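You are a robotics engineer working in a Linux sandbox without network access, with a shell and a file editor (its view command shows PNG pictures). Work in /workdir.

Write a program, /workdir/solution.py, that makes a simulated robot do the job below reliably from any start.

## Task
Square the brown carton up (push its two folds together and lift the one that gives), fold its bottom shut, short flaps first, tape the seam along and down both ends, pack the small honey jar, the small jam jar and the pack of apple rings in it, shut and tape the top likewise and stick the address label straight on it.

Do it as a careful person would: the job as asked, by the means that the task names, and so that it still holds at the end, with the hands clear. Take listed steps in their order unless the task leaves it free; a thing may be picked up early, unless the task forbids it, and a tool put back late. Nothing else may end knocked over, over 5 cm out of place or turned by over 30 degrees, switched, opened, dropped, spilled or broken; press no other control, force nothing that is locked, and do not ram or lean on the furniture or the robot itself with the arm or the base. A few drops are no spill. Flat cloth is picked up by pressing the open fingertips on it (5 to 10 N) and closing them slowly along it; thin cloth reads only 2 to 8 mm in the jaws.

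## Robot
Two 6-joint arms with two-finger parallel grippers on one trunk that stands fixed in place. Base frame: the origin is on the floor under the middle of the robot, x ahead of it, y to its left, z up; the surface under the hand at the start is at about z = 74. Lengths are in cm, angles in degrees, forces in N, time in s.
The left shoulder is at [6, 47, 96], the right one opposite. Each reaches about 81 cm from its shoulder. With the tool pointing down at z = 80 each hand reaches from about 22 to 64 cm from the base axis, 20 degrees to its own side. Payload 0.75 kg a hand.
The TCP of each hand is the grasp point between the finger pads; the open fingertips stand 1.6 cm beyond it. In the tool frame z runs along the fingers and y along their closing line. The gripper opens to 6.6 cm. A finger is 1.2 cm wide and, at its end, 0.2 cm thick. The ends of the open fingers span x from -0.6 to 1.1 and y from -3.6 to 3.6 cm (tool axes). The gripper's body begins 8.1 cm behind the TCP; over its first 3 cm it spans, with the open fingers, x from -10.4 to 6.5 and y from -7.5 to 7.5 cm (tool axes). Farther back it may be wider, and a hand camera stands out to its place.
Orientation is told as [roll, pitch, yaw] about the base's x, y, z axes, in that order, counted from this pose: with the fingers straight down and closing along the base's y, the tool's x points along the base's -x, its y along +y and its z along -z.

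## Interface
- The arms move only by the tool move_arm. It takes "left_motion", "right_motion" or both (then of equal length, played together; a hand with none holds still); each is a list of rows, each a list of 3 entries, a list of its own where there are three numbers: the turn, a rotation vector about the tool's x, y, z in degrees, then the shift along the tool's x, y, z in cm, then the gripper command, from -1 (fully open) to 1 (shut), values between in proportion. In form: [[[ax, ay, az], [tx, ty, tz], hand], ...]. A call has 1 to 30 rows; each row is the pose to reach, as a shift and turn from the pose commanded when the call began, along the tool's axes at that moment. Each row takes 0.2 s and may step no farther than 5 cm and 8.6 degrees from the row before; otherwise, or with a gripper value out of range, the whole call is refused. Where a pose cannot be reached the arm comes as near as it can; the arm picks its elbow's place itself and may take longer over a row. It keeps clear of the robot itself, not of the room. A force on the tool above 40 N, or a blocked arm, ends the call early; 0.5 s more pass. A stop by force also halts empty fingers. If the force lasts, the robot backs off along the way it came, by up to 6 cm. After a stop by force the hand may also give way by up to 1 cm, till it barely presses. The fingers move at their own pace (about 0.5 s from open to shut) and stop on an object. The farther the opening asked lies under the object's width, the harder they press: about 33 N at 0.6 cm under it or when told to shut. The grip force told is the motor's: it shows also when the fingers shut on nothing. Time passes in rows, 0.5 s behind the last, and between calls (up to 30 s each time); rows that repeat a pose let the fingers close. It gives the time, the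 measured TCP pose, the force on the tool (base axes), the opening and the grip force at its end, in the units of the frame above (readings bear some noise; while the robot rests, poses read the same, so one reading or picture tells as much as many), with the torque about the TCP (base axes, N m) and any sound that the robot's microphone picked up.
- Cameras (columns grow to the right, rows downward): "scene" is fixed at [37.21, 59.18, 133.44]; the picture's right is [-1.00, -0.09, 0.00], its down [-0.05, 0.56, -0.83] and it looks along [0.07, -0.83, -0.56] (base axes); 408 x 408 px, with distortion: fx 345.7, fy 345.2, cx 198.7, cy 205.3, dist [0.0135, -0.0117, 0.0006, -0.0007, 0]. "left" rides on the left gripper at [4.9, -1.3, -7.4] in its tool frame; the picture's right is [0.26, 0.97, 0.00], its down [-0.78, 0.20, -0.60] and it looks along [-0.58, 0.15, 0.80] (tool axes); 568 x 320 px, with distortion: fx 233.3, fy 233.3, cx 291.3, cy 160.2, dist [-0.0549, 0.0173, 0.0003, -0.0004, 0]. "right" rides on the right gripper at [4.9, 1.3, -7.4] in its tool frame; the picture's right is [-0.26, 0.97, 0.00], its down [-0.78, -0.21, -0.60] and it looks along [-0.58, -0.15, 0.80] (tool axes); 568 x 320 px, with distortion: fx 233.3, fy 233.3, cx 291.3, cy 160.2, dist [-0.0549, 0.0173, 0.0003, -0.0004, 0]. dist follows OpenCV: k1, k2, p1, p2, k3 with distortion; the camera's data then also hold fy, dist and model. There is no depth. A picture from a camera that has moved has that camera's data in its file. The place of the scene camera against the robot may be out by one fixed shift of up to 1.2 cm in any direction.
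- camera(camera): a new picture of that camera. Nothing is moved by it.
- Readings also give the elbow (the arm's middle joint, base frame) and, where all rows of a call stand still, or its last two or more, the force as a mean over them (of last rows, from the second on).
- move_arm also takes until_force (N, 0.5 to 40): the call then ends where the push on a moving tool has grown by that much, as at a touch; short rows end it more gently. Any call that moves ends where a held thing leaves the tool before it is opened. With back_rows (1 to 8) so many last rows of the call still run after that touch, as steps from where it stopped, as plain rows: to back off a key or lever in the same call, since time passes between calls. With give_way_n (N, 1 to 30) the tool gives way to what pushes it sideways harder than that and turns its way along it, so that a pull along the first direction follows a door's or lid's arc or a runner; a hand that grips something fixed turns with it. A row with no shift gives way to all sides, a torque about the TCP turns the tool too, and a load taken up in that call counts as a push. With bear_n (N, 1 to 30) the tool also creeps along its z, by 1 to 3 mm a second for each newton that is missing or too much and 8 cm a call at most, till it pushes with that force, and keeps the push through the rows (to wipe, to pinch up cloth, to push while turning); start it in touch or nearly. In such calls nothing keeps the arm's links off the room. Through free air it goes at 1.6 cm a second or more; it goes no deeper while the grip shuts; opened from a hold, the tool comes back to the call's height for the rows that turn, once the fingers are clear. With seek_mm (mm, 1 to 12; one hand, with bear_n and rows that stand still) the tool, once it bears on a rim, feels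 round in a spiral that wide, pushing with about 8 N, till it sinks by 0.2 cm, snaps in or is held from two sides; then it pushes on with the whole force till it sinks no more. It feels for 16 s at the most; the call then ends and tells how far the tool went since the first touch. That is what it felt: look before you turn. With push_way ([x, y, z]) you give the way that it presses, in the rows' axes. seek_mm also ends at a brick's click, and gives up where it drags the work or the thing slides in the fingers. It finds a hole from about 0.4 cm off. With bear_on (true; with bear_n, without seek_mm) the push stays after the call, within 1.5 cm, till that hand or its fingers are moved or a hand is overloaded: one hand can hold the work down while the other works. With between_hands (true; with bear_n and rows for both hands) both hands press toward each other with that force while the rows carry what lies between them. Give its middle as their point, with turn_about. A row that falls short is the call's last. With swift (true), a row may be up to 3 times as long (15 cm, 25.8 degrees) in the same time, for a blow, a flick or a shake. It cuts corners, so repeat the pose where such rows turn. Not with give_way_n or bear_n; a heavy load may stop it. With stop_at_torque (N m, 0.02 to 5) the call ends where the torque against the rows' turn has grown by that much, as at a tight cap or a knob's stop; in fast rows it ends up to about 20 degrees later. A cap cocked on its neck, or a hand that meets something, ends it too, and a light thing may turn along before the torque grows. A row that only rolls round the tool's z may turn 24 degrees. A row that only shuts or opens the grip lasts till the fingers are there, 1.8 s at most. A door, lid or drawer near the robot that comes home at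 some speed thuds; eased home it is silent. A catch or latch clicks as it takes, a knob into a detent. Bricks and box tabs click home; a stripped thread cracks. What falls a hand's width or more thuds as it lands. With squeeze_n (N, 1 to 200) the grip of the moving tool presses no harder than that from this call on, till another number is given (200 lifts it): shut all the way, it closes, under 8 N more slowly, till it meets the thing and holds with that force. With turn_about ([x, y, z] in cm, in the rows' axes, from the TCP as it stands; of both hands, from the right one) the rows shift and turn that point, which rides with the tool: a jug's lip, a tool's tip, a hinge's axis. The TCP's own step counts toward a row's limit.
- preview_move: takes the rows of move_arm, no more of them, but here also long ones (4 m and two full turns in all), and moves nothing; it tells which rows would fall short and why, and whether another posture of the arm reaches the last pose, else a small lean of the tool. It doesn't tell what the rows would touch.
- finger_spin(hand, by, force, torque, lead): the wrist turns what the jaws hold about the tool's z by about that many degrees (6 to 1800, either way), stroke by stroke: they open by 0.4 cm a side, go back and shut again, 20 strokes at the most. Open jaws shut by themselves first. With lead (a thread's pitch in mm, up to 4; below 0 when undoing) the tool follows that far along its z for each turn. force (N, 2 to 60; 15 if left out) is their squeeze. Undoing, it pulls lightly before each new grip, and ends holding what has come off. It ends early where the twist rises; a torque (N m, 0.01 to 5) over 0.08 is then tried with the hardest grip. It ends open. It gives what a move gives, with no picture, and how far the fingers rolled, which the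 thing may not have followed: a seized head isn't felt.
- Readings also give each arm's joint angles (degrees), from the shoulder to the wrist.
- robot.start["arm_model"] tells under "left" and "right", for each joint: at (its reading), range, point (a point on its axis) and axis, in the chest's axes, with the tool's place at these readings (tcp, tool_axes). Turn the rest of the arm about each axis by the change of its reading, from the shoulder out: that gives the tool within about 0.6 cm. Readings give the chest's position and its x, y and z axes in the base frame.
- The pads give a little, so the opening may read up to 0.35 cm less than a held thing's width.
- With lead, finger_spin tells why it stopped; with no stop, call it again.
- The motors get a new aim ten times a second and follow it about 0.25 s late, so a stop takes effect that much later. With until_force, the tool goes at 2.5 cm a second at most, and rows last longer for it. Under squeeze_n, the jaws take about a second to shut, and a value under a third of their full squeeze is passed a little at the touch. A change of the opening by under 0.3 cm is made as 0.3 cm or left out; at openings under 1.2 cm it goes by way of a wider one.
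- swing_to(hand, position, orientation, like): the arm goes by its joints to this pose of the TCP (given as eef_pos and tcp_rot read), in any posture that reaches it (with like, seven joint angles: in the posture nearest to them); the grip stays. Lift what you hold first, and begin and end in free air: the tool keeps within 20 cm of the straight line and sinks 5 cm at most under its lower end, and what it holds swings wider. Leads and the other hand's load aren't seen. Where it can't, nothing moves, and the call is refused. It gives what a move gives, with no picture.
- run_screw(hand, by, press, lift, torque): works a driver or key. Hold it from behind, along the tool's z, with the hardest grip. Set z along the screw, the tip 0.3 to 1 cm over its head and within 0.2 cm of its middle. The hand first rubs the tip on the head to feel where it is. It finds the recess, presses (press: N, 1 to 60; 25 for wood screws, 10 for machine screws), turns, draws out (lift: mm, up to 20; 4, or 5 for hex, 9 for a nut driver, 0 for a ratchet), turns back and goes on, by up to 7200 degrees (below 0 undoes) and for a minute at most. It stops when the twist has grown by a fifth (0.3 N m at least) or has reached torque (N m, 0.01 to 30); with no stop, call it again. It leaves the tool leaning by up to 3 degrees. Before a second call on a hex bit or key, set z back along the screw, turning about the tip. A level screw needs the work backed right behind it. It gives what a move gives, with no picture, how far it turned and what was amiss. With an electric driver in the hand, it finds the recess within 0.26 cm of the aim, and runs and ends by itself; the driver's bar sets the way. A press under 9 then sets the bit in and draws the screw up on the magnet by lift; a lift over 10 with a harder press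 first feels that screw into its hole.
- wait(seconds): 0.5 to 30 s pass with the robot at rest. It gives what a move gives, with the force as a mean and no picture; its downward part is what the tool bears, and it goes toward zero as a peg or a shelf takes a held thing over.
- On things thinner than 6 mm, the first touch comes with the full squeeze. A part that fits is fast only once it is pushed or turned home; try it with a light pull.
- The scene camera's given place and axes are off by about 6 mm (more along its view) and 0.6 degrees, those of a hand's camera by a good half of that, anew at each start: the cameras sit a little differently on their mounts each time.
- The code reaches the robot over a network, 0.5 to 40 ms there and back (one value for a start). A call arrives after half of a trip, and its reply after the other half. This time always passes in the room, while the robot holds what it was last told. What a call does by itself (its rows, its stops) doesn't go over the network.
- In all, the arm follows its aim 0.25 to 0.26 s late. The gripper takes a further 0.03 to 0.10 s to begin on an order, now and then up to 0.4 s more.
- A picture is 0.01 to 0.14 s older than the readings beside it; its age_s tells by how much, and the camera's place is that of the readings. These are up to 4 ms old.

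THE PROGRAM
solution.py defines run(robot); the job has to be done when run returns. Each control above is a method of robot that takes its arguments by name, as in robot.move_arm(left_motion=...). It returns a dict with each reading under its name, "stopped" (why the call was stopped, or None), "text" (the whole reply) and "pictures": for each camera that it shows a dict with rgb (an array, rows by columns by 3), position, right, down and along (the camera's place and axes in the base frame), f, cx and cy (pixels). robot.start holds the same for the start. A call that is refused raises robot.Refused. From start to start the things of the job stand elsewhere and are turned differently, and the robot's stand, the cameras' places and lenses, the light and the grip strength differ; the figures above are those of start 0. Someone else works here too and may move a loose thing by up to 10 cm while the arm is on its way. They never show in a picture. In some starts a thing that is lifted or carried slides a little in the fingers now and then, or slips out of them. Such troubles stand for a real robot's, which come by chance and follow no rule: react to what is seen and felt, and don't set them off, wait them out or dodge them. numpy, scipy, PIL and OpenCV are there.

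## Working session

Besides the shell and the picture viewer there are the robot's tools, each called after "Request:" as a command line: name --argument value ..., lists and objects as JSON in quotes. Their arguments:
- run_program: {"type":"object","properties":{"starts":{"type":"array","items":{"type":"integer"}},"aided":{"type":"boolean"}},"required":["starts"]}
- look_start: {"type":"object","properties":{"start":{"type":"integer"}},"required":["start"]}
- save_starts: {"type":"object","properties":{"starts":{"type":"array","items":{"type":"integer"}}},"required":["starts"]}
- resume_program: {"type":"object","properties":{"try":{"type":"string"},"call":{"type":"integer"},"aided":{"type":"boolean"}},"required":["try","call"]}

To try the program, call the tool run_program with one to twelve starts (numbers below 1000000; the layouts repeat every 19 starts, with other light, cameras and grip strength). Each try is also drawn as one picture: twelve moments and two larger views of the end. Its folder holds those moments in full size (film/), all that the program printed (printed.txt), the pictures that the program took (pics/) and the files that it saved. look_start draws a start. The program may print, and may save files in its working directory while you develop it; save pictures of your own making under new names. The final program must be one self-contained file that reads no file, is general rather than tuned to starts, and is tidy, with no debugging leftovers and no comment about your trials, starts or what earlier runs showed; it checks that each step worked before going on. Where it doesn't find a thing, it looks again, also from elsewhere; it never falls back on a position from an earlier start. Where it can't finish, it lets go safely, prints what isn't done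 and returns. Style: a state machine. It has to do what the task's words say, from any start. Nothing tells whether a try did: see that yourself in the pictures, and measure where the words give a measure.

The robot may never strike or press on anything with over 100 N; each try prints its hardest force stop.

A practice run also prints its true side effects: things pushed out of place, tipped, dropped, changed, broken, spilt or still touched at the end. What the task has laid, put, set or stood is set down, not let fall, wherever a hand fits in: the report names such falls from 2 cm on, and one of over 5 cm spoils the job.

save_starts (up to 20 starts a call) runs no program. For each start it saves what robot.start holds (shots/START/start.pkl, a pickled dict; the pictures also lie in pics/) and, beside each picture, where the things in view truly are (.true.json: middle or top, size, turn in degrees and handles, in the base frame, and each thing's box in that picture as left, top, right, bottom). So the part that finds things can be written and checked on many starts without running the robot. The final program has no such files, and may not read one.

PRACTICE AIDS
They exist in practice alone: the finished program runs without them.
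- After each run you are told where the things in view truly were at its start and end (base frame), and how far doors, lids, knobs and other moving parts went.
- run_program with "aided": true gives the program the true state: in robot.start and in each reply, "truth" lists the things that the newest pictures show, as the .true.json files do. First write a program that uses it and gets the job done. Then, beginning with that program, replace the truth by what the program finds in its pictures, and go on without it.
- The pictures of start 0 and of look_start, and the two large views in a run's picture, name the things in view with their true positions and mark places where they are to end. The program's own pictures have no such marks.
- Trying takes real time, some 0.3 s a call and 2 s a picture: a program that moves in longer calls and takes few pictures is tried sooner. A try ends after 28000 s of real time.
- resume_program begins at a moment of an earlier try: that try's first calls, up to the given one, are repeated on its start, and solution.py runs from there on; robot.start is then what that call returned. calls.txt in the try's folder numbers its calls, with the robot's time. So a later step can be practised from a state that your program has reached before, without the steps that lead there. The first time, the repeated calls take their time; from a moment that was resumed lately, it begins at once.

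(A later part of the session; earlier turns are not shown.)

```bash
cd /workdir; cat dev/lib.py
```

```text
import numpy as np, pickle, cv2, os, glob, copy
from scipy.spatial.transform import Rotation as Rot
np.set_printoptions(precision=2,suppress=True,linewidth=170)
R0=np.diag([-1.,1,-1])
X,Y,Z=np.eye(3)
def A(*v): return np.array(v,float)
def unit(v): v=np.asarray(v,float); return v/np.linalg.norm(v)
def rpy2R(r): return Rot.from_euler('xyz',r,degrees=True).as_matrix()@R0
def R2rpy(R): return Rot.from_matrix(R@R0).as_euler('xyz',degrees=True)
def rot(axis,deg): return Rot.from_rotvec(unit(axis)*np.radians(deg)).as_matrix()
def rv(R): return Rot.from_matrix(R).as_rotvec(degrees=True)
def Rv(v): return Rot.from_rotvec(v,degrees=True).as_matrix()
def T(p,R=None):
    M=np.eye(4); M[:3,3]=p
    if R is not None: M[:3,:3]=R
    return M
def inv(M): return T(-M[:3,:3].T@M[:3,3],M[:3,:3].T)
def ap(M,p): return np.asarray(p,float)@M[:3,:3].T+M[:3,3]
def aim(z,y=None,x=None):
    z=unit(z)
    if y is not None:
        y=unit(np.asarray(y)-z*np.dot(y,z)); x=np.cross(y,z)
    else:
        x=unit(np.asarray(x)-z*np.dot(x,z)); y=np.cross(z,x)
    return np.column_stack([x,y,z])
def lerp(Ma,Mb,s):
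    return T(Ma[:3,3]+(Mb[:3,3]-Ma[:3,3])*s, Ma[:3,:3]@Rv(rv(Ma[:3,:3].T@Mb[:3,:3])*s))
def about(point,axis,deg):
    R=rot(axis,deg); return T(point-R@point,R)
def shift(M,d): M=M.copy(); M[:3,3]+=d; return M
def ortho(R):
    u,s,vt=np.linalg.svd(R); return u@vt

def rx(a): c,s=np.cos(np.radians(a)),np.sin(np.radians(a)); return np.array([[1,0,0],[0,c,-s],[0,s,c]])
def ry(a): c,s=np.cos(np.radians(a)),np.sin(np.radians(a)); return np.array([[c,0,s],[0,1,0],[-s,0,c]])
def rz(a): c,s=np.cos(np.radians(a)),np.sin(np.radians(a)); return np.array([[c,-s,0],[s,c,0],[0,0,1]])
def wrap(a): return (a+180)%360-180
RT=ry(-90)@R0
class Kin:
    L1,L2,L3,BEND=30.585,30.0,19.972,11.225
    rng=np.array([[-175,175],[-104,70],[2,178],[-175,175],[-105,126],[-175,175.]])
    def __init__(s,h):
        s.sh=A(6,47 if h=='left' else -47,96); s.sg=A(-1,1,1,-1,1,-1) if h=='left' else np.ones(6)
    def chain(s,q):
        R1=rz(q[0]); el=s.sh+R1@ry(q[1]+s.BEND)@Z*s.L1; R3=R1@ry(q[1]+q[2]-90); wr=el+R3[:,0]*s.L2
        R4=R3@rx(q[3]); R5=R4@ry(q[4]); R=R5@rx(q[5])@RT
        return T(wr+R[:,2]*s.L3,R),np.array([s.sh,s.sh,el,wr,wr,wr]),np.array([Z,R1[:,1],R1[:,1],R3[:,0],R4[:,1],R5[:,0]])
    def fk(s,q): return s.chain(q)[0]
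    def jac(s,q,at=None):
        M,p,a=s.chain(q)
        return np.vstack([np.cross(a,(M[:3,3] if at is None else at)-p).T/100,a.T])
    def ik(s,M,near=None):
        d=M[:3,3]-M[:3,2]*s.L3-s.sh; D=np.linalg.norm(d)
        if D>s.L1+s.L2-.02: return None
        q1=np.degrees(np.arctan2(d[1],d[0])); dip=np.degrees(np.arctan2(np.hypot(d[0],d[1]),d[2]))
        a=np.degrees(np.arccos((s.L1**2+D*D-s.L2**2)/(2*s.L1*D))); c=np.degrees(np.arccos((s.L2**2+D*D-s.L1**2)/(2*s.L2*D)))
        q2=dip-a-s.BEND; q3=dip+c-q2
        W=(rz(q1)@ry(q2+q3-90)).T@M[:3,:3]@RT.T
        q5=np.degrees(np.arccos(np.clip(W[0,0],-1,1))); q4=np.degrees(np.arctan2(W[1,0],-W[2,0])); q6=np.degrees(np.arctan2(W[0,1],W[0,2]))
        q=A(q1,q2,q3,q4,q5,q6)
        if near is None: return q
        opts=[q,A(q1,q2,q3,q4+180,-q5,q6+180)]
        opts=[near+wrap(o-near) for o in opts]
        return min(opts,key=lambda o:np.abs(o-near).sum())
    def margin(s,q):
        if q is None: return -99
        m=np.minimum(q-s.rng[:,0],s.rng[:,1]-q); m[2]=min(m[2],q[2]-22)
        return m.min()
MID=A(0,-1.03,-.33,0,0,0); PLAY=A(.17,1.0,.45,.28,.3,.22); STIFF=A(2.9,4.3,3.6,1.15,1.8,.38)

CAMT={}
for h,sg in (('left',-1),('right',1)):
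    CAMT[h]=T([4.9,1.3*sg,-7.4],ortho(np.array([[-0.26*sg,0.97,0],[-0.78,-0.205*sg,-0.6],[-0.58,-0.15*sg,0.8]]).T))

class Cam:
    def __init__(s,p):
        s.rgb=p.get('rgb'); s.M=T(p['position'],ortho(np.column_stack([p['right'],p['down'],p['along']])))
        s.K=np.array([[p['f'],0,p['cx']],[0,p.get('fy',p['f']),p['cy']],[0,0,1.]]); s.dist=np.array(p.get('dist',np.zeros(5)),float)
    def proj(s,P,M=None):
        c=ap(inv(s.M if M is None else M),np.atleast_2d(P))
        x,y=c[:,0]/c[:,2],c[:,1]/c[:,2]; r2=np.minimum(x*x+y*y,3); k1,k2,p1,p2,k3=s.dist
        g=1+k1*r2+k2*r2**2+k3*r2**3
        xd=x*g+2*p1*x*y+p2*(r2+2*x*x); yd=y*g+p1*(r2+2*y*y)+2*p2*x*y
        return np.column_stack([s.K[0,0]*xd+s.K[0,2],s.K[1,1]*yd+s.K[1,2]])
    def rays(s,uv):
        n=cv2.undistortPointsIter(np.atleast_2d(np.asarray(uv,float)).reshape(-1,1,2),s.K,s.dist,None,None,(3,30,1e-9)).reshape(-1,2)
        return np.column_stack([n,np.ones(len(n))])@s.M[:3,:3].T
    def onz(s,uv,z):
        d=s.rays(uv); o=s.M[:3,3]
        return o+d*((z-o[2])/d[:,2])[:,None]

class Bot:
    wide=150
    def __init__(s,robot,state=None):
        s.r=robot; s.last=robot.start; s.log=[]; s.n=0; s.truth=robot.start.get('truth')
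        s.kin={h:Kin(h) for h in ('left','right')}
        if state:
            run,n=state; e=[e for e in pickle.load(open(glob.glob('/workdir/runs/%s*/log.pkl'%run)[0],'rb')) if e['n']==n][0]
            s.last=e['last']; s.cmd=e['cmd']; s.g=e['g']; s.goal=e['goal']; s.load=e['load']; s.dir=e['dir']; s.n=n; s.mem=e.get('mem',{}); s.truth=s.truth or e['reply'].get('truth')
        else:
            s.cmd={h:s.meas(h) for h in s.kin}; s.goal=dict(s.cmd); s.g={h:-1. for h in s.cmd}; s.load={h:np.zeros(6) for h in s.cmd}; s.dir={h:np.zeros(6) for h in s.cmd}; s.mem={}
    def meas(s,h): return T(s.last[h+'_eef_pos'],rpy2R(s.last[h+'_tcp_rot']))
    def q(s,h):
        q=np.array(s.last[h+'_joint angles'])[[0,1,3,4,5,6]]*s.kin[h].sg
        f=s.kin[h].ik(s.meas(h),q)
        return q if f is None or abs(f-q).max()>1 else f
    def note(s,kind,r,**k):
        s.n+=1
        if 'clock' in r and 'left_eef_pos' in r: s.last=r
        if 'truth' in r: s.truth=r['truth']
        s.log.append(copy.deepcopy(dict(kind=kind,n=s.n,reply={a:b for a,b in r.items() if a not in('text',)},last={a:b for a,b in s.last.items() if a not in('text','pictures','truth')},cmd=s.cmd,g=s.g,goal=s.goal,load=s.load,dir=s.dir,mem=s.mem,**k)))
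        extra=[l for l in r['text'].split('\n') if not l.startswith(('clock','left_','right_','chest','left joints','right joints','taken','stops so far'))]
        if extra: print('   !!',s.n,kind,' | '.join(extra)[:s.wide])
    def save(s): pickle.dump(s.log,open('log.pkl','wb'))
    def swing(s,h,M,like=None):
        k={} if like is None else dict(like=[float(v) for v in np.insert(like*s.kin[h].sg,2,0)])
        r=s.r.swing_to(hand=h,position=M[:3,3].tolist(),orientation=R2rpy(M[:3,:3]).tolist(),**k)
        s.cmd[h]=M.copy(); s.goal[h]=M.copy(); s.note('swing',r); return r
    def sync(s):
        for h in s.cmd: s.swing(h,s.meas(h))
    def path(s,step=2.5,turn=6.0,hold=0,gl=None,gr=None,left=None,right=None,fl=None,fr=None,**kw):
        """left/right: wanted actual poses. fl/fr: wrench (or list per waypoint) the tool shall exert (N, Nm), base axes"""
        ways={h:([w] if isinstance(w,np.ndarray) and w.ndim==2 else list(w)) for h,w in (('left',left),('right',right)) if w is not None}
        for h,g,f in(('left',gl,fl),('right',gr,fr)):
            if g is not None: s.g[h]=g
            if g is not None or f is not None: ways.setdefault(h,None)
        n=max([len(w) for w in ways.values() if w]+[1]); loads={}
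        for h in ways:
            if not ways[h]: ways[h]=[s.goal[h]]
            ways[h]=ways[h]+[ways[h][-1]]*(n-len(ways[h]))
            f={'left':fl,'right':fr}[h]
            f=np.atleast_2d(s.load[h] if f is None else np.array(f,float))
            if f.shape[1]==1: f=np.zeros((1,3))
            f=np.pad(f,((0,0),(0,6-f.shape[1]))); loads[h]=list(f)+[f[-1]]*(n-len(f))
        want={h:[] for h in ways}; prev={h:(s.goal[h],s.load[h]) for h in ways}
        for i in range(n):
            m=1
            for h in ways:
                D=inv(prev[h][0])@ways[h][i]
                m=max(m,int(np.ceil(np.linalg.norm(D[:3,3])/step-1e-6)),int(np.ceil(np.linalg.norm(rv(D[:3,:3]))/turn-1e-6)),int(np.ceil(np.linalg.norm(loads[h][i]-prev[h][1])/2)))
            for h in ways:
                want[h]+=[(lerp(prev[h][0],ways[h][i],(j+1)/m),prev[h][1]+(loads[h][i]-prev[h][1])*(j+1)/m) for j in range(m)]; prev[h]=(ways[h][i],loads[h][i])
        rows={}
        for h in ways:
            k=s.kin[h]; q=s.q(h); rows[h]=[]; d=s.dir[h].copy()
            for M,f in want[h]:
                qn=k.ik(M,q)
                if qn is None or k.margin(qn)<-15 or (qn<k.rng[:,0]).any() or (qn>k.rng[:,1]).any(): raise RuntimeError('unreachable %s %s %s'%(h,M[:3,3],qn))
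                mv=np.abs(qn-q)>.06; d=np.where(mv,np.sign(qn-q),d); q=np.where(mv,qn,q)
                qc=qn+MID+PLAY*d+k.jac(qn).T@f/STIFF
                rows[h].append(k.fk(np.clip(qc,k.rng[:,0]+.1,k.rng[:,1]-.1)))
            s.dir[h]=d; s.goal[h],s.load[h]=want[h][-1]
        out={h:[] for h in ways}; prev={h:s.cmd[h] for h in ways}
        for i in range(len(next(iter(rows.values())))):
            m=1
            for h in ways:
                D=inv(prev[h])@rows[h][i]; m=max(m,int(np.ceil(np.linalg.norm(D[:3,3])/4.9)),int(np.ceil(np.linalg.norm(rv(D[:3,:3]))/8.4)))
            for h in ways: out[h]+=[lerp(prev[h],rows[h][i],(j+1)/m) for j in range(m)]; prev[h]=rows[h][i]
        rows=out
        for h in ways: rows[h]+=[rows[h][-1]]*hold
        N=len(next(iter(rows.values())))
        for a in range(0,N,30):
            args={}
            for h in ways:
                Ci=inv(s.cmd[h]); args[h+'_motion']=[[rv((Ci@M)[:3,:3]).tolist(),(Ci@M)[:3,3].tolist(),float(s.g[h])] for M in rows[h][a:a+30]]
            r=s.r.move_arm(**args,**kw)
            for h in ways: s.cmd[h]=rows[h][a:a+30][-1].copy()
            s.last=r
            for h in ways:
                if r['stopped'] or (h+' hand out of reach') in r['text']: s.cmd[h]=s.meas(h); s.goal[h]=s.meas(h); s.load[h]=np.zeros(6)
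            s.note('move',r)
            if r['stopped']: break
        return r
    def go(s,h,M=None,g=None,f=None,**kw):
        return s.path(**{h:M,'g'+h[0]:g,'f'+h[0]:f},**kw)
    def grip(s,h,g,**kw): return s.path(**{'g'+h[0]:g},**kw)
    def pic(s,c,tag=None):
        r=s.r.camera(camera=c); s.note('pic',r,cam=c,tag=tag)
        p=r['pictures'][c]
        cv2.imwrite('p%03d_%s_%s.png'%(s.n,c,tag or ''),p['rgb'][...,::-1])
        return Cam(p)
    def wait(s,t): r=s.r.wait(seconds=t); s.note('wait',r); return r
    def thing(s,name):
        for t in s.truth or []:
            if t['name']==name: return t
    def show(s,h,tag=''):
        m=s.meas(h);c=s.goal[h]
        f=lambda v,d=1:','.join('%.*f'%(d,x) for x in v)
        print(s.n,tag,h[0].upper(),'p',f(m[:3,3]),'e',f(m[:3,3]-c[:3,3]),'r',f(rv(m[:3,:3]@c[:3,:3].T),0),'F',f(s.last[h+'_force'],0),'g%.1f'%s.last[h+'_finger_gap'],'q',f(s.q(h),0))
def look_pose(h,eye,target,down):
    z=unit(np.asarray(target,float)-eye); y=unit(np.asarray(down)-z*np.dot(down,z))
    return T(eye,np.column_stack([np.cross(y,z),y,z]))@inv(CAMT[h])
def body_points():
    pts=[[0,0,1.6],[0,3.6,1.6],[0,-3.6,1.6]]
    for x in(-10.4,6.5):
        for y in(-7.5,7.5):
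            for z in(-8.1,-11.1): pts.append([x,y,z])
    pts+= [[0,0,-20]]
    return np.array(pts,float)
def cstate(b,tag='',pr=True):
    tr={t['name'][13:]:t for t in b.truth if t['name'].startswith('brown carton')}
    s=' '.join('%s%s=%.0f'%(n.split()[0][0].upper(),n.split()[1][0],t['now']) for n,t in sorted(tr.items(),key=lambda x:x[0].split()[1:]+x[0].split()[:1]) if 'now' in t)
    c=tr.get('')
    if pr: print(b.n,tag,'t=%.0f'%b.last['clock'],s,(c['centre'],c['yaw'],c['tilt']) if c else '',tr['inside']['top'] if 'inside' in tr else '')
    return tr
def flat_frame(b):
    t=b.thing('brown carton inside'); y=np.radians(t['yaw'])
    u=A(np.cos(y),np.sin(y),0); v=np.cross(Z,u); o=np.array(t['top'])+4.2*v; o[2]=74
    return T(o,np.column_stack([u,v,Z]))
def tip(p,R,d=1.4): return T(np.asarray(p)-R[:,2]*d,R)
def frame_of(t,key='centre'): return T(t[key],rz(t['yaw']))
def kabsch(a,b):
    a,b=np.array(a),np.array(b); ma,mb=a.mean(0),b.mean(0); u,s,vt=np.linalg.svd((b-mb).T@(a-ma)); R=u@np.diag([1,1,np.linalg.det(u@vt)])@vt
    return T(mb-R@ma,R)
def walls(th):
    """wall frames in the box frame (centre of the tube): x along the wall, y = v, z inward"""
    c,s=np.cos(np.radians(th)),np.sin(np.radians(th)); out={}
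    for n,mid,d in(('front',A(-7*c,0,-7*s),X),('right',A(10,0,0),A(c,0,s)),('back',A(7*c,0,7*s),-X),('left',A(-10,0,0),-A(c,0,s))):
        z=np.cross(d,Y); out[n]=T(mid-.175*z,np.column_stack([d,Y,z]))
    return out
def box_truth(b):
    tr=cstate(b,pr=False); th=[tr[k]['now'] for k in('left wall','right wall') if k in tr]+[180-tr[k]['now'] for k in('back wall',) if k in tr]
    th=th[0] if th else 90; W=walls(th); a=[];p=[]
    for n,t in tr.items():
        w=n.split()
        if n=='': a.append(W['front'][:3,3]); p.append(t['centre'])
        elif n.endswith('wall'): a.append(W[w[0]][:3,3]); p.append(t['centre'])
        elif n.endswith('flap'):
            sg=1 if w[1]=='top' else -1; h=4.8 if w[0] in('front','back') else 4.42; f=np.radians(t['now'])
            a+=[ap(W[w[0]],[0,sg*(h+3.58*np.cos(f)),3.58*np.sin(f)]),ap(W[w[0]],[0,sg*h,0])]; p+=[t['centre'],t['pivot']]
    if len(a)<4: return None,th
    return kabsch(a,p),th
def bshow(b,tag=''):
    B,th=box_truth(b); tr=cstate(b,pr=False)
    s=' '.join('%s%s=%.0f'%(n[0].upper(),n.split()[1][0],t['now']) for n,t in sorted(tr.items(),key=lambda x:x[0].split()[1:]+x[0].split()[:1]) if n.endswith('flap'))
    print(b.n,tag,'th%.0f'%th,s,*(() if B is None else (np.round(B[:3,3],1),'u',B[:3,0],'v',B[:3,1])))
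    return B
```

```bash
cd /workdir; for f in dev/exp_square.py dev/exp_stand.py dev/exp_fold.py dev/exp_long.py solution.py dev/dry.py dev/crop.py; do echo "=== $f"; cat $f; done
```

```text
=== dev/exp_square.py
import sys; sys.path.insert(0,'/workdir/dev')
from lib import *
def run(robot):
    b=Bot(robot)
    try: main(b)
    finally: b.save()
def ang(b):
    t=cstate(b,pr=False)
    a=[t[k]['now'] for k in('left wall','right wall') if k in t]+[180-t[k]['now'] for k in('back wall',) if k in t]
    return round(a[0],1) if a else None, t['']['tilt'] if '' in t else None
def main(b):
    b.sync()
    C=flat_frame(b); u,v=C[:3,0],C[:3,1]
    def RL(a): return aim(-Z*np.cos(np.radians(a))+u*np.sin(np.radians(a)),x=-u)
    def RR(a): return aim(-Z*np.cos(np.radians(a))-u*np.sin(np.radians(a)),x=u)
    al,ar=20,25
    L=lambda x,z,a=al: tip(ap(C,[x,0,z]),RL(a),1.6); R=lambda x,z,a=ar: tip(ap(C,[x,0,z]),RR(a),1.6)
    b.path(left=[L(-11.5,5),L(-11.5,1.5)],right=[R(25.5,5),R(25.5,1.5)],gl=-.2,gr=-.2)
    b.path(left=L(-11.5,-.1),right=R(25.5,-.1),step=.6)
    zl=b.meas('left')[2,3]-L(0,0)[2,3]+.05; zr=b.meas('right')[2,3]-R(0,0)[2,3]+.05
    b.path(left=L(-10.6,zl),right=R(24.6,zr),step=.5)
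    b.path(fl=u*19-Z*4,fr=-u*33,hold=1); print(b.last['left_force'],b.last['right_force'])
    for th,F in((5,33),(8,30),(12,24),(17,17),(24,11),(32,8),(45,6),(60,5),(75,4),(85,4),(95,4),(105,4),(120,4),(135,4),(145,4)):
        c,s=np.cos(np.radians(th)),np.sin(np.radians(th))
        a=np.interp(th,[20,90],[20,48]); sh=np.interp(th,[0,90],[0,8])
        Rr=RR(np.interp(th,[0,30,85],[25,20,-25])); d=np.interp(th,[0,30],[.7,1.6])
        P=ap(C,[sh+10+14*c+.35*s,0,.35+14*s+.3*s]); Mr=T(P-Rr@A(-.6-d*.36,0,1.6-d),Rr)
        if th<=85: r=b.path(left=L(-10.6+sh,.1+.6*np.sin(np.radians(a)),a),right=Mr,fl=u*min(F,19)-Z*4,fr=-u*F-Z*np.interp(th,[30,85],[0,5]),step=.5,hold=1)
        else:
            if th==95:
                b.path(right=Mr,fr=-u*3-Z*8,step=.5); b.path(left=[shift(b.goal['left'],-u*4+Z*4),shift(b.goal['left'],-u*8+Z*22-v*8)],fl=0)
            b.path(right=Mr,fr=-u*2-Z*8,step=.5)
        print(th,F,ang(b),(inv(C)@b.meas('left')@T([0,0,1.6]))[:3,3],(inv(b.goal['right'])@b.meas('right'))[:3,3],b.last['right_force'])
        if th>=12 and (ang(b)[0] or 9)<4: return
        if th in(85,145): b.pic('scene');b.pic('left');b.pic('right')
    b.path(fr=0); print(ang(b))
    for i in range(4):
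        b.path(right=shift(b.goal['right'],u*3+Z*3),step=1); print(ang(b))
    b.wait(5); print(ang(b)); b.pic('scene')
    b.wait(30); print(ang(b))
=== dev/exp_stand.py
import sys; sys.path.insert(0,'/workdir/dev')
from lib import *
def run(robot):
    b=Bot(robot,('019',37))
    try: main(b)
    finally: b.save()
def main(b):
    b.pic('scene'); B=bshow(b); u,v,w=B[:3,:3].T
    R=aim(v,x=u); M=tip(ap(B,[0,-6.5,7.175]),R,1.6)
    P=M@T([0,0,-9])
    b.go('right',T([30,-30,106],R0),g=-.6); b.swing('right',shift(P,Z*6),like=b.kin['right'].ik(P)); b.show('right')
    b.go('right',[P,M],step=1.5); b.pic('right'); b.grip('right',1,hold=4); b.show('right'); bshow(b,'grip')
    H=inv(B)@M
    c=B[:3,3]; way=[]
    for a in np.linspace(0,90,7)[1:]:
        r=np.radians(a); Rb=rot(u,-a)@B[:3,:3]
        way.append(T([c[0]-8*a/90,c[1],74+7.4*np.cos(r)+12*np.sin(r)+2],Rb)@H)
    b.go('right',way[:3],step=1.5,turn=4); bshow(b,'45'); b.go('right',way[3:],step=1.5,turn=4); bshow(b,'90'); b.pic('scene')
    E=np.column_stack([-X,-Z,-Y])
    b.go('right',T([39,-16,88],E)@H,step=1.5,turn=4); bshow(b,'yaw'); b.show('right')
    b.go('right',T([39,-16,85.9],E)@H,step=.5); bshow(b,'down')
    b.grip('right',-.5,hold=2); b.go('right',shift(b.goal['right'],Z*8)); bshow(b,'free'); b.pic('scene'); b.pic('right')
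=== dev/exp_fold.py
import sys; sys.path.insert(0,'/workdir/dev')
from lib import *
def run(robot):
    b=Bot(robot,('029',41))
    try: main(b)
    finally: b.save()
def sc(a): return np.sin(np.radians(a)),np.cos(np.radians(a))
def rim(b,tag):
    if hasattr(b.r,'worst'): return T([38,-17,90.7],rz(-45))
    b.pic('scene'); B=bshow(b,tag); u=unit(B[:3,0]*A(1,1,0)); u=u*np.sign(u@A(1,-1,0))
    return T(B[:3,3]+Z*4.8,np.column_stack([u,np.cross(Z,u),Z]))
def hook(F,sg,f,d=2.2):
    t=np.interp(f,[30,100],[50,0]); s,k=sc(f); out=X*sg; m=sc(max(t+17,f))
    E=out*10-Z*.38+7.15*(-out*s+Z*k)+(out*k+Z*s)*.35
    return F@tip(E+d*(out*m[0]-Z*m[1])+(out*k+Z*s)*.2,aim(-Z*sc(t)[1]+out*sc(t)[0],x=-Y),1.6)
def main(b):
    b.pic('scene'); B=bshow(b); u,v,w=B[:3,:3].T
    M=tip(ap(B,[0,-6.5,7.175]),aim(v,x=u),1.6)
    b.go('right',M,step=1.5); b.grip('right',1,hold=4)
    H=inv(B)@M
    c=B[:3,3]; way=[]
    for a in np.linspace(0,90,7)[1:]:
        r=np.radians(a); Rb=rot(u,-a)@B[:3,:3]
        way.append(T([c[0]-10*a/90,c[1],74+7.4*np.cos(r)+12*np.sin(r)+2],Rb)@H)
    b.go('right',way,step=1.5,turn=4)
    E=rz(45)@np.column_stack([-Y,-Z,X])
    b.go('right',T([37.5,-16,88],E)@H,step=1.5,turn=4)
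    b.go('right',T([37.5,-16,85.9],E)@H,step=.5)
    b.grip('right',-.5,hold=2); b.go('right',shift(b.goal['right'],Z*8))
    for sg in (1,-1):
        F=rim(b,'hook')
        b.go('right',[shift(hook(F,sg,0),Z*4),shift(hook(F,sg,0),Z*1)],g=1)
        b.go('right',hook(F,sg,0),f=-Z*7,step=.5); f0=0
        for f in (25,55,104):
            an=np.linspace(f0,f,int((f-f0)/6)+2)[1:]
            b.go('right',[hook(F,sg,a) for a in an],f=[-Z*np.interp(a,[10,40],[7,3])-F[:3,0]*sg*2*sc(a)[1] for a in an],step=.5); bshow(b,'at %d'%f); f0=f
        b.wait(3); b.go('right',shift(b.goal['right'],Z*13),f=0)
    F=rim(b,'shorts')
    R=aim(-Z*sc(18)[1]-X*sc(18)[0],x=-Y); yo=R[:,1]*np.sign(R[2,1])*3.4
    W=lambda z,u=-5: F@tip(A(u,-2.5,z)-yo,R,1.6)
    b.go('right',[W(11),W(4.5)],g=-1); b.pic('right'); b.go('right',W(-.1,-4.6),f=-Z*5,step=.5); bshow(b,'W2'); b.show('right'); b.pic('right')
    def Lf(f):
        ga=np.interp(f,[30,90],[15,30]); d=np.interp(f,[20,55],[2,0]); r=np.interp(f,[55,90],[7.15,5.6]); s,k=sc(f)
        p=ap(F,A(-5.5,7,0)+r*(-Y*s+Z*k)+(Y*k+Z*s)*.35); a=A(0,-1,0); R=aim(-Z*sc(ga)[0]+a*sc(ga)[1],x=-Z-a)
        return T(p-R@A(.6+d*.33,0,1.6-d),R)
    b.go('left',[shift(Lf(0),A(0,5,2)),shift(Lf(0),Z*1)],g=1); b.go('left',Lf(0),f=-Z*6,step=.5); f0=0
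    for f in (20,50,92):
        b.go('left',[Lf(a) for a in np.linspace(f0,f,int((f-f0)/6)+2)[1:]],f=-Z*6-F[:3,1]*3*sc(f)[1],step=.5); bshow(b,'at %d'%f); b.show('left'); f0=f
    b.pic('scene')
=== dev/exp_long.py
import sys; sys.path.insert(0,'/workdir/dev')
from lib import *
def run(robot):
    b=Bot(robot,('033',67))
    try: main(b)
    finally: b.save()
def sc(a): return np.sin(np.radians(a)),np.cos(np.radians(a))
def rim(b,tag):
    b.pic('scene'); B=bshow(b,tag); u=unit(B[:3,0]*A(1,1,0)); u=u*np.sign(u@A(1,-1,0))
    return T(B[:3,3]+Z*4.8,np.column_stack([u,np.cross(Z,u),Z]))
def main(b):
    def long(h,F):
        sg=1 if h=='left' else -1; out=Y*sg; a=F[:3,:3]@unit(A(sg,-sg,0))
        def P(f):
            ga=np.interp(f,[50,62,90],[0,18,32]); d=np.interp(f,[48,56],[2.5,0]); r=np.interp(f,[56,62,90],[7.15,5.9,5.5]); s,k=sc(f)
            p=ap(F,A(-4*sg,7*sg,0)+r*(-out*s+Z*k)+(out*k+Z*s)*.35); R=aim(-Z*sc(ga)[0]+a*sc(ga)[1],x=-Z-a)
            return T(p-R@A(.6+d*.33,0,1.6-d),R)
        b.go(h,[shift(P(0),-a*5+Z*4),shift(P(0),Z*1.2)],g=1); b.go(h,P(0),f=-Z*8,step=.5); f0=0
        for f in (48,62,92):
            an=np.linspace(f0,f,int((f-f0)/4)+2)[1:]
            b.go(h,[P(x) for x in an],f=[-Z*(13 if h=='left' else 10)-F[:3,1]*sg*2*sc(x)[1] for x in an],step=.5); bshow(b,'at %d'%f); b.show(h); f0=f
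    F=rim(b,'W2'); long('left',F)
    b.go('right',[shift(b.goal['right'],Z*10),shift(b.goal['right'],A(0,-12,14))],f=0); F=rim(b,'far'); long('right',F)
    b.wait(3); b.path(left=shift(b.goal['left'],A(0,3,8)),right=shift(b.goal['right'],A(-2,-4,10)),fl=0,fr=0); F=rim(b,'free')
    b.go('right',T([38,-44,100],R0))
    b.pic('right','find'); G=frame_of(b.thing('red tape gun')); n,v=G[:3,0],G[:3,1]
    RL=F[:3,:3]@aim(-Z+X,x=-Z); Hd=lambda z: tip(ap(F,[-6.5,0,z]),RL,1.6)
    b.go('left',Hd(6),g=-.4); b.go('left',Hd(.6),f=-Z*16,step=.5); bshow(b,'hold'); b.show('left')
    R=aim(-Z,x=-n); P=ap(G,[-4.5,-1.72,0]); P[2]=76; M=tip(P,R,1.6)
    b.go('right',[M@T([0,0,-8]),M@T([0,0,-2]),M],g=-.3,step=1.5); b.grip('right',1,hold=4)
    H=inv(b.meas('right'))@frame_of(b.thing('red tape gun'))
    b.go('right',[shift(M,Z*13),shift(M,Z*24)],step=1,f=Z*3)
    t=b.thing('red tape gun'); a=np.degrees(np.arcsin((t['handles'][0][2]-t['centre'][2])/9.38)); print(a)
    b.mem['H']=about(A(0,0,1.3),Y,a)@H; b.mem['G']=G; b.mem['M']=M; b.pic('scene')
=== solution.py
import sys; sys.path.insert(0,'/workdir/dev')
from lib import *
def run(robot):
    b=Bot(robot,('036',80))
    for c in('scene','left','right'): b.pic(c)
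    b.save()
=== dev/dry.py
"""dry.py RUN [CALL]: runs solution.py on a kinematic fake robot, with the truth of that run"""
import sys,os,runpy; sys.path.insert(0,'/workdir/dev')
from lib import *
class Fake:
    class Refused(Exception): pass
    def __init__(s,run,n):
        log=pickle.load(open(glob.glob('/workdir/runs/%s*/log.pkl'%run)[0],'rb')); s.tr={}
        e=[x for x in log if x['n']==n][0] if n else log[0]
        for x in (log[::-1] if not n else [x for x in log if x['n']<=n]):
            for t in x['reply'].get('truth',[]): s.tr[t['name']]=t
        for x in pickle.load(open('/workdir/runs/024_start18/log.pkl','rb')):
            for t in x['reply'].get('truth',[]): s.tr.setdefault(t['name'],t)
        s.pics={x['cam']:x['reply']['pictures'][x['cam']] for x in log if x['kind']=='pic'}
        s.st=dict(e['last']); s.cmd=dict(e['cmd']); s.k={h:Kin(h) for h in s.cmd}
        s.q={h:np.array(s.st[h+'_joint angles'])[[0,1,3,4,5,6]]*s.k[h].sg for h in s.cmd}; s.start=s.rep(); s.worst={}
    def rep(s): return dict(s.st,truth=list(s.tr.values()),text='',stopped=None,pictures={})
    def put(s,h,M,off=MID,like=None):
        q=s.k[h].ik(M,s.q[h] if like is None else like); s.cmd[h]=M
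        if q is None: print('DRY out of reach',h,M[:3,3]); return
        if like is None and abs(q-s.q[h]).max()>25: print('DRY joint jump',h,s.q[h],q)
        s.q[h]=q; m=s.k[h].fk(q-off)
        s.st[h+'_eef_pos']=m[:3,3].tolist(); s.st[h+'_tcp_rot']=R2rpy(m[:3,:3]).tolist(); s.st[h+'_joint angles']=np.insert((q-off)*s.k[h].sg,2,0).tolist()
    def move_arm(s,left_motion=None,right_motion=None,**k):
        for h,m in(('left',left_motion),('right',right_motion)):
            if m:
                C=s.cmd[h]
                for r in m: s.put(h,C@T(r[1],Rv(r[0])))
                n=len(m)
        s.st['clock']+=.2*n+.5
        return s.rep()
    def swing_to(s,hand,position,orientation,like=None):
        s.put(hand,T(position,rpy2R(orientation)),0*MID,s.q[hand] if like is None else np.array(like)[[0,1,3,4,5,6]]*s.k[hand].sg); return s.rep()
    def camera(s,camera): return dict(s.rep(),pictures={camera:s.pics.get(camera) or dict(rgb=np.zeros((9,9,3),'uint8'),position=[0,0,0],right=X,down=Y,along=Z,f=1,cx=0,cy=0)})
    def wait(s,seconds): return s.rep()
os.makedirs('/tmp/dry',exist_ok=True); os.chdir('/tmp/dry')
import io,contextlib
buf=io.StringIO()
try:
    with contextlib.redirect_stdout(buf): f=Fake(sys.argv[1],int(sys.argv[2]) if len(sys.argv)>2 else 0); runpy.run_path('/workdir/solution.py')['run'](f)
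    print('dry ok, t=%.0f'%f.st['clock'])
except Exception as e:
    import traceback; print('DRY FAIL',[x.lineno for x in traceback.extract_tb(e.__traceback__) if 'lib.py' not in x.filename][2:],repr(e))
L=buf.getvalue().split('\n'); print('\n'.join(L if os.environ.get('V') else [l for l in L if 'DRY' in l][:5]))
=== dev/crop.py
"""crop.py RUN scale cols  pat:x0,y0,x1,y1[:f] ..."""
import sys,glob,os,cv2,numpy as np
r=sys.argv[1]; r=sorted(glob.glob('/workdir/runs/*'),key=os.path.getmtime)[-1] if r=='-' else glob.glob('/workdir/runs/%s_*'%r)[0]
ims=[]
for a in sys.argv[4:]:
    p=a.split(':'); 
    for f in sorted(glob.glob(r+'/p*%s*.png'%p[0])):
        im=cv2.imread(f)
        if len(p)>1 and p[1]: x0,y0,x1,y1=map(int,p[1].split(',')); im=im[y0:y1,x0:x1]
        if len(p)>2: im=im[::-1,::-1]
        s=float(sys.argv[2]); im=cv2.resize((255*(im/255.)**.8).astype('uint8'),None,fx=s,fy=s,interpolation=cv2.INTER_CUBIC if s>1 else cv2.INTER_AREA)
        cv2.putText(im,os.path.basename(f)[1:-4],(2,12),0,.4,(0,255,255)); ims.append(im)
c=int(sys.argv[3]); H=max(i.shape[0] for i in ims); W=max(i.shape[1] for i in ims)
ims=[np.pad(i,((0,H-i.shape[0]),(0,W-i.shape[1]),(0,0))) for i in ims]; ims+=[ims[0]*0]*(-len(ims)%c)
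cv2.imwrite('/workdir/view/a.png',np.vstack([np.hstack(ims[i:i+c]) for i in range(0,len(ims),c)]))
```

View /workdir/start0/pics/000_scene.png

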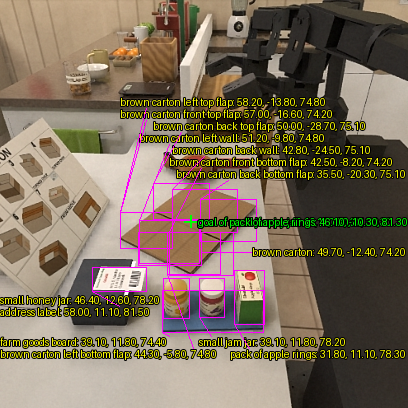

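```bash
cd /workdir; cat runs/036_start18/printed.txt | cut -c1-200; cat runs/025_start18/solution.py; python3 -c "
import json
for t in json.load(open('shots/18/pics/000_scene.true.json')) if True else []: print(t)
" 2>&1 | cut -c1-400 | head -30; ls shots/18 shots/18/*
```

```text
68 W2 th87 Bb=-2 Fb=0 Lb=95 Rb=89 Bt=1 Ft=1 Lt=0 [ 38.9 -17.7  85.9] u [ 0.69 -0.72 -0.  ] v [ 0.  0. -1.]
71 at 48 th92 Bb=63 Fb=0 Lb=101 Rb=93 Bt=10 Ft=-1 Lt=0 [ 39.4 -17.4  85.9] u [ 0.64 -0.77  0.  ] v [-0. -0. -1.]
71  L p 37.8,-14.1,97.0 e 0.2,0.3,-0.1 r 1,1,0 F -2,9,13 g0.0 q -52,47,72,-120,47,131
72 at 62 th93 Bb=81 Fb=-0 Lb=101 Rb=93 Bt=6 Ft=-1 Lt=-0 [ 39.4 -17.1  85.9] u [ 0.64 -0.77 -0.  ] v [-0.  0. -1.]
72  L p 36.4,-12.2,93.6 e -1.2,-0.1,-1.2 r 1,-0,-1 F -3,-3,1 g0.0 q -52,42,75,-93,38,110
73 at 92 th92 Bb=91 Fb=-0 Lb=101 Rb=93 Bt=5 Ft=-1 Lt=-0 [ 39.6 -17.3  85.9] u [ 0.64 -0.77 -0.  ] v [ 0.  0. -1.]
73  L p 36.2,-12.8,92.2 e -1.1,-0.0,-0.0 r 1,0,-1 F -10,11,12 g0.0 q -54,44,67,-63,36,81
75 far th92 Bb=90 Fb=-1 Lb=96 Rb=90 Bt=9 Ft=-1 Lt=-0 Rt=0 [ 40.  -16.9  85.9] u [ 0.64 -0.77  0.  ] v [-0. -0. -1.]
78 at 48 th92 Bb=90 Fb=48 Lb=97 Rb=90 Bt=14 Ft=-5 Lt=-0 Rt=0 [ 40.5 -16.6  85.8] u [ 0.64 -0.77  0.  ] v [-0.01 -0.01 -1.  ]
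78  R p 41.2,-20.3,96.9 e 0.0,-0.0,-0.2 r -1,-0,-0 F -8,-5,14 g0.0 q 12,22,123,104,80,-146
79 at 62 th93 Bb=90 Fb=62 Lb=91 Rb=90 Bt=-1 Ft=9 Lt=-0 Rt=0 [ 39.1 -17.9  85.9] u [ 0.63 -0.78  0.  ] v [ 0.  0. -1.]
79  R p 40.5,-21.9,95.5 e -0.4,0.7,0.7 r 1,-1,1 F 6,9,11 g0.0 q 11,14,123,89,67,-136
   !! 80 move stopped in row 8 (right hand): the force on the tool passed its limit at 44 N (the readings are from after the stop); the commanded pose is now the me
80 at 92 th92 Bb=90 Fb=62 Lb=90 Rb=90 Bt=6 Ft=1 Lt=-0 Rt=0 [ 40.1 -17.5  85.9] u [ 0.66 -0.75  0.  ] v [-0. -0. -1.]
80  R p 41.7,-21.1,95.8 e 0.0,0.0,0.0 r 0,0,0 F 2,0,3 g0.0 q 14,11,119,80,57,-124
83 free th92 Bb=52 Fb=34 Lb=88 Rb=88 Bt=2 Ft=0 Lt=-0 [ 40.4 -17.   85.9] u [ 0.67 -0.74 -0.  ] v [ 0.  0. -1.]
87 hold th90 Bb=60 Fb=70 Lb=88 Rb=88 Bt=1 Ft=12 Lt=-0 [ 39.  -18.4  86. ] u [ 0.69 -0.73  0.  ] v [ 0.04  0.03 -1.  ]
87  L p 35.7,-10.6,94.0 e 0.4,0.7,1.5 r -1,-0,1 F 3,-3,10 g4.6 q -67,36,71,28,32,-39
47.35858889238784
import sys; sys.path.insert(0,'/workdir/dev')
from lib import *
def run(robot):
    b=Bot(robot,('024',10))
    try: main(b)
    finally: b.save()
NOSE=A(14.2,-5.1,0)
def GP(p,tilt=0,yaw=89,side=0):
    z=rz(yaw)@X; R=np.column_stack([-Z,np.cross(-z,-Z),-z])@rz(tilt)
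    R=rot(np.cross(z,Z),side)@R
    return T(np.asarray(p)-R@NOSE,R)
def gun(b,tag=''):
    t=b.thing('red tape gun'); G=b.meas('right')@b.mem['H']
    if not t: return
    c=np.array(t['centre']); d=c-t['handles'][0]; d0=G[:3,:3]@A(9.38,1.72,0)
    print(b.n,tag,'side %.1f'%np.degrees(np.arcsin(d[1]/9.54)),'dc',c-G[:3,3],'dd',d-d0,'e',b.meas('right')[:3,3]-b.goal['right'][:3,3],b.last['right_finger_gap'],b.last['right_force'])
def main(b):
    Hi=inv(b.mem['H'])
    for tilt,F,x0 in((10,14,51),(-15,4,44),(-33,4,41)):
        g=lambda x,z: GP([x,-22,z],tilt,side=5)@Hi
        b.go('right',g(x0,79),step=1,turn=4,f=Z*3); b.go('right',g(x0,76.3),step=.7); gun(b,'down'); b.go('right',f=-Z*F,hold=3); gun(b,'press'); b.pic('left','press')
        for x in(x0-2,x0-5):
            b.go('right',g(x,76.3),step=.5); gun(b,x)
        b.pic('left','run')
        b.go('right',g(x0-6,79),step=.7,f=Z*3); gun(b,'lift'); b.pic('left','lift')
time_s
things
shots/18/start.pkl

shots/18:
pics
start.pkl

shots/18/pics:
000_left.json
000_left.png
000_left.true.json
000_right.json
000_right.png
000_right.true.json
000_scene.json
000_scene.png
000_scene.true.json
```

```bash
cd /workdir; python3 -c "
import json
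for t in json.load(open('shots/18/pics/000_scene.true.json'))['things']: print({k:v for k,v in t.items() if k not in('box','box_px')})
" 2>&1 | cut -c1-330 | head -30; ls runs/036_start18; ls pics | head
```

```text
{'name': 'brown carton', 'centre': [45.4, -8.2, 74.2], 'size': [20.0, 9.6, 0.4], 'yaw': -89.0, 'tilt': 0, 'foot_top_z': [74.0, 74.3]}
{'name': 'small honey jar', 'centre': [47.6, 20.8, 78.2], 'size': [5.0, 5.0, 6.8], 'yaw': -74.0, 'tilt': 0, 'foot_top_z': [74.8, 81.6]}
{'name': 'brown carton inside', 'top': [41.2, -8.2, 81.3], 'size': [18.8, 12.8], 'yaw': -89.0}
{'name': 'small jam jar', 'centre': [40.6, 18.8, 78.2], 'size': [5.0, 5.0, 6.8], 'yaw': -74.0, 'tilt': 0, 'foot_top_z': [74.8, 81.6]}
{'name': 'pack of apple rings', 'centre': [33.5, 16.8, 78.3], 'size': [8.0, 4.5, 7.0], 'yaw': -74.0, 'tilt': 0, 'foot_top_z': [74.8, 81.8]}
{'name': 'address label', 'centre': [57.8, 16.5, 81.5], 'size': [6.4, 9.6, 0.0], 'yaw': -90.0, 'tilt': 0, 'foot_top_z': [81.4, 81.6]}
{'name': 'brown carton left bottom flap', 'centre': [37.3, -5.2, 74.8], 'handles': [[34.6, -7.5, 74.9]], 'moves': 'turns', 'axis': [0.01, -1.0, 0.03], 'pivot': [40.9, -5.2, 74.8], 'now': 0.0, 'shut_open': [90.0, 0.0]}
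{'name': 'brown carton front bottom flap', 'centre': [37.0, -8.3, 74.2], 'handles': [[34.2, -5.0, 74.2]], 'moves': 'turns', 'axis': [-0.01, 1.0, 0.0], 'pivot': [40.6, -8.2, 74.2], 'now': 0.0, 'shut_open': [90.0, 0.0]}
{'name': 'brown carton back bottom flap', 'centre': [37.1, -22.2, 75.1], 'handles': [[34.4, -25.5, 75.1]], 'moves': 'turns', 'axis': [0.01, -1.0, 0.0], 'pivot': [40.7, -22.2, 75.1], 'now': 0.0, 'shut_open': [90.0, 0.0]}
{'name': 'brown carton left wall', 'centre': [45.3, -5.2, 74.8], 'moves': 'turns', 'axis': [-1.0, -0.01, 0.0], 'pivot': [45.4, -12.2, 74.9], 'now': 2.0, 'shut_open': [90.0, 0.0]}
{'name': 'brown carton right bottom flap', 'centre': [37.5, -25.3, 74.4], 'handles': [[34.8, -23.0, 74.3]], 'moves': 'turns', 'axis': [-0.01, 1.0, -0.03], 'pivot': [41.1, -25.2, 74.4], 'now': -0.0, 'shut_open': [90.0, 0.0]}
{'name': 'brown carton back wall', 'centre': [45.5, -22.2, 75.1], 'moves': 'turns', 'axis': [-1.0, -0.01, 0.0], 'pivot': [45.6, -32.2, 74.9], 'now': 178.0, 'shut_open': [90.0, 0.0]}
{'name': 'farm goods board', 'centre': [40.6, 18.8, 74.4], 'size': [10.0, 20.0, 0.8], 'yaw': -74.0, 'tilt': 0, 'foot_top_z': [74.0, 74.8]}
{'name': 'brown carton right wall', 'centre': [45.5, -25.2, 74.4], 'moves': 'turns', 'axis': [-1.0, -0.01, 0.0], 'pivot': [45.5, -18.2, 74.3], 'now': 2.0, 'shut_open': [90.0, 0.0]}
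{'name': 'brown carton left top flap', 'centre': [53.3, -5.1, 74.8], 'handles': [[56.1, -5.1, 74.8]], 'moves': 'turns', 'axis': [-0.01, 1.0, -0.03], 'pivot': [49.8, -5.1, 74.8], 'now': 0.0, 'shut_open': [90.0, 0.0]}
{'name': 'brown carton front top flap', 'centre': [53.8, -8.1, 74.2], 'handles': [[56.5, -8.1, 74.2]], 'moves': 'turns', 'axis': [0.01, -1.0, 0.0], 'pivot': [50.2, -8.1, 74.2], 'now': 0.0, 'shut_open': [90.0, 0.0]}
calls.txt
film
film.png
log.pkl
p068_scene_.png
p075_scene_.png
p083_scene_.png
p085_right_find.png
p091_scene_.png
pics
printed.txt
solution.py
```

```bash
cd /workdir; cat runs/037_start18/printed.txt; ls runs/037_start18; python3 dev/crop.py 037 2.6 2 scene:90,60,330,300 left:130,20,430,260 right:130,20,430,260
```

```text
calls.txt
film
film.png
log.pkl
p081_scene_.png
p082_left_.png
p083_right_.png
pics
printed.txt
solution.py
```

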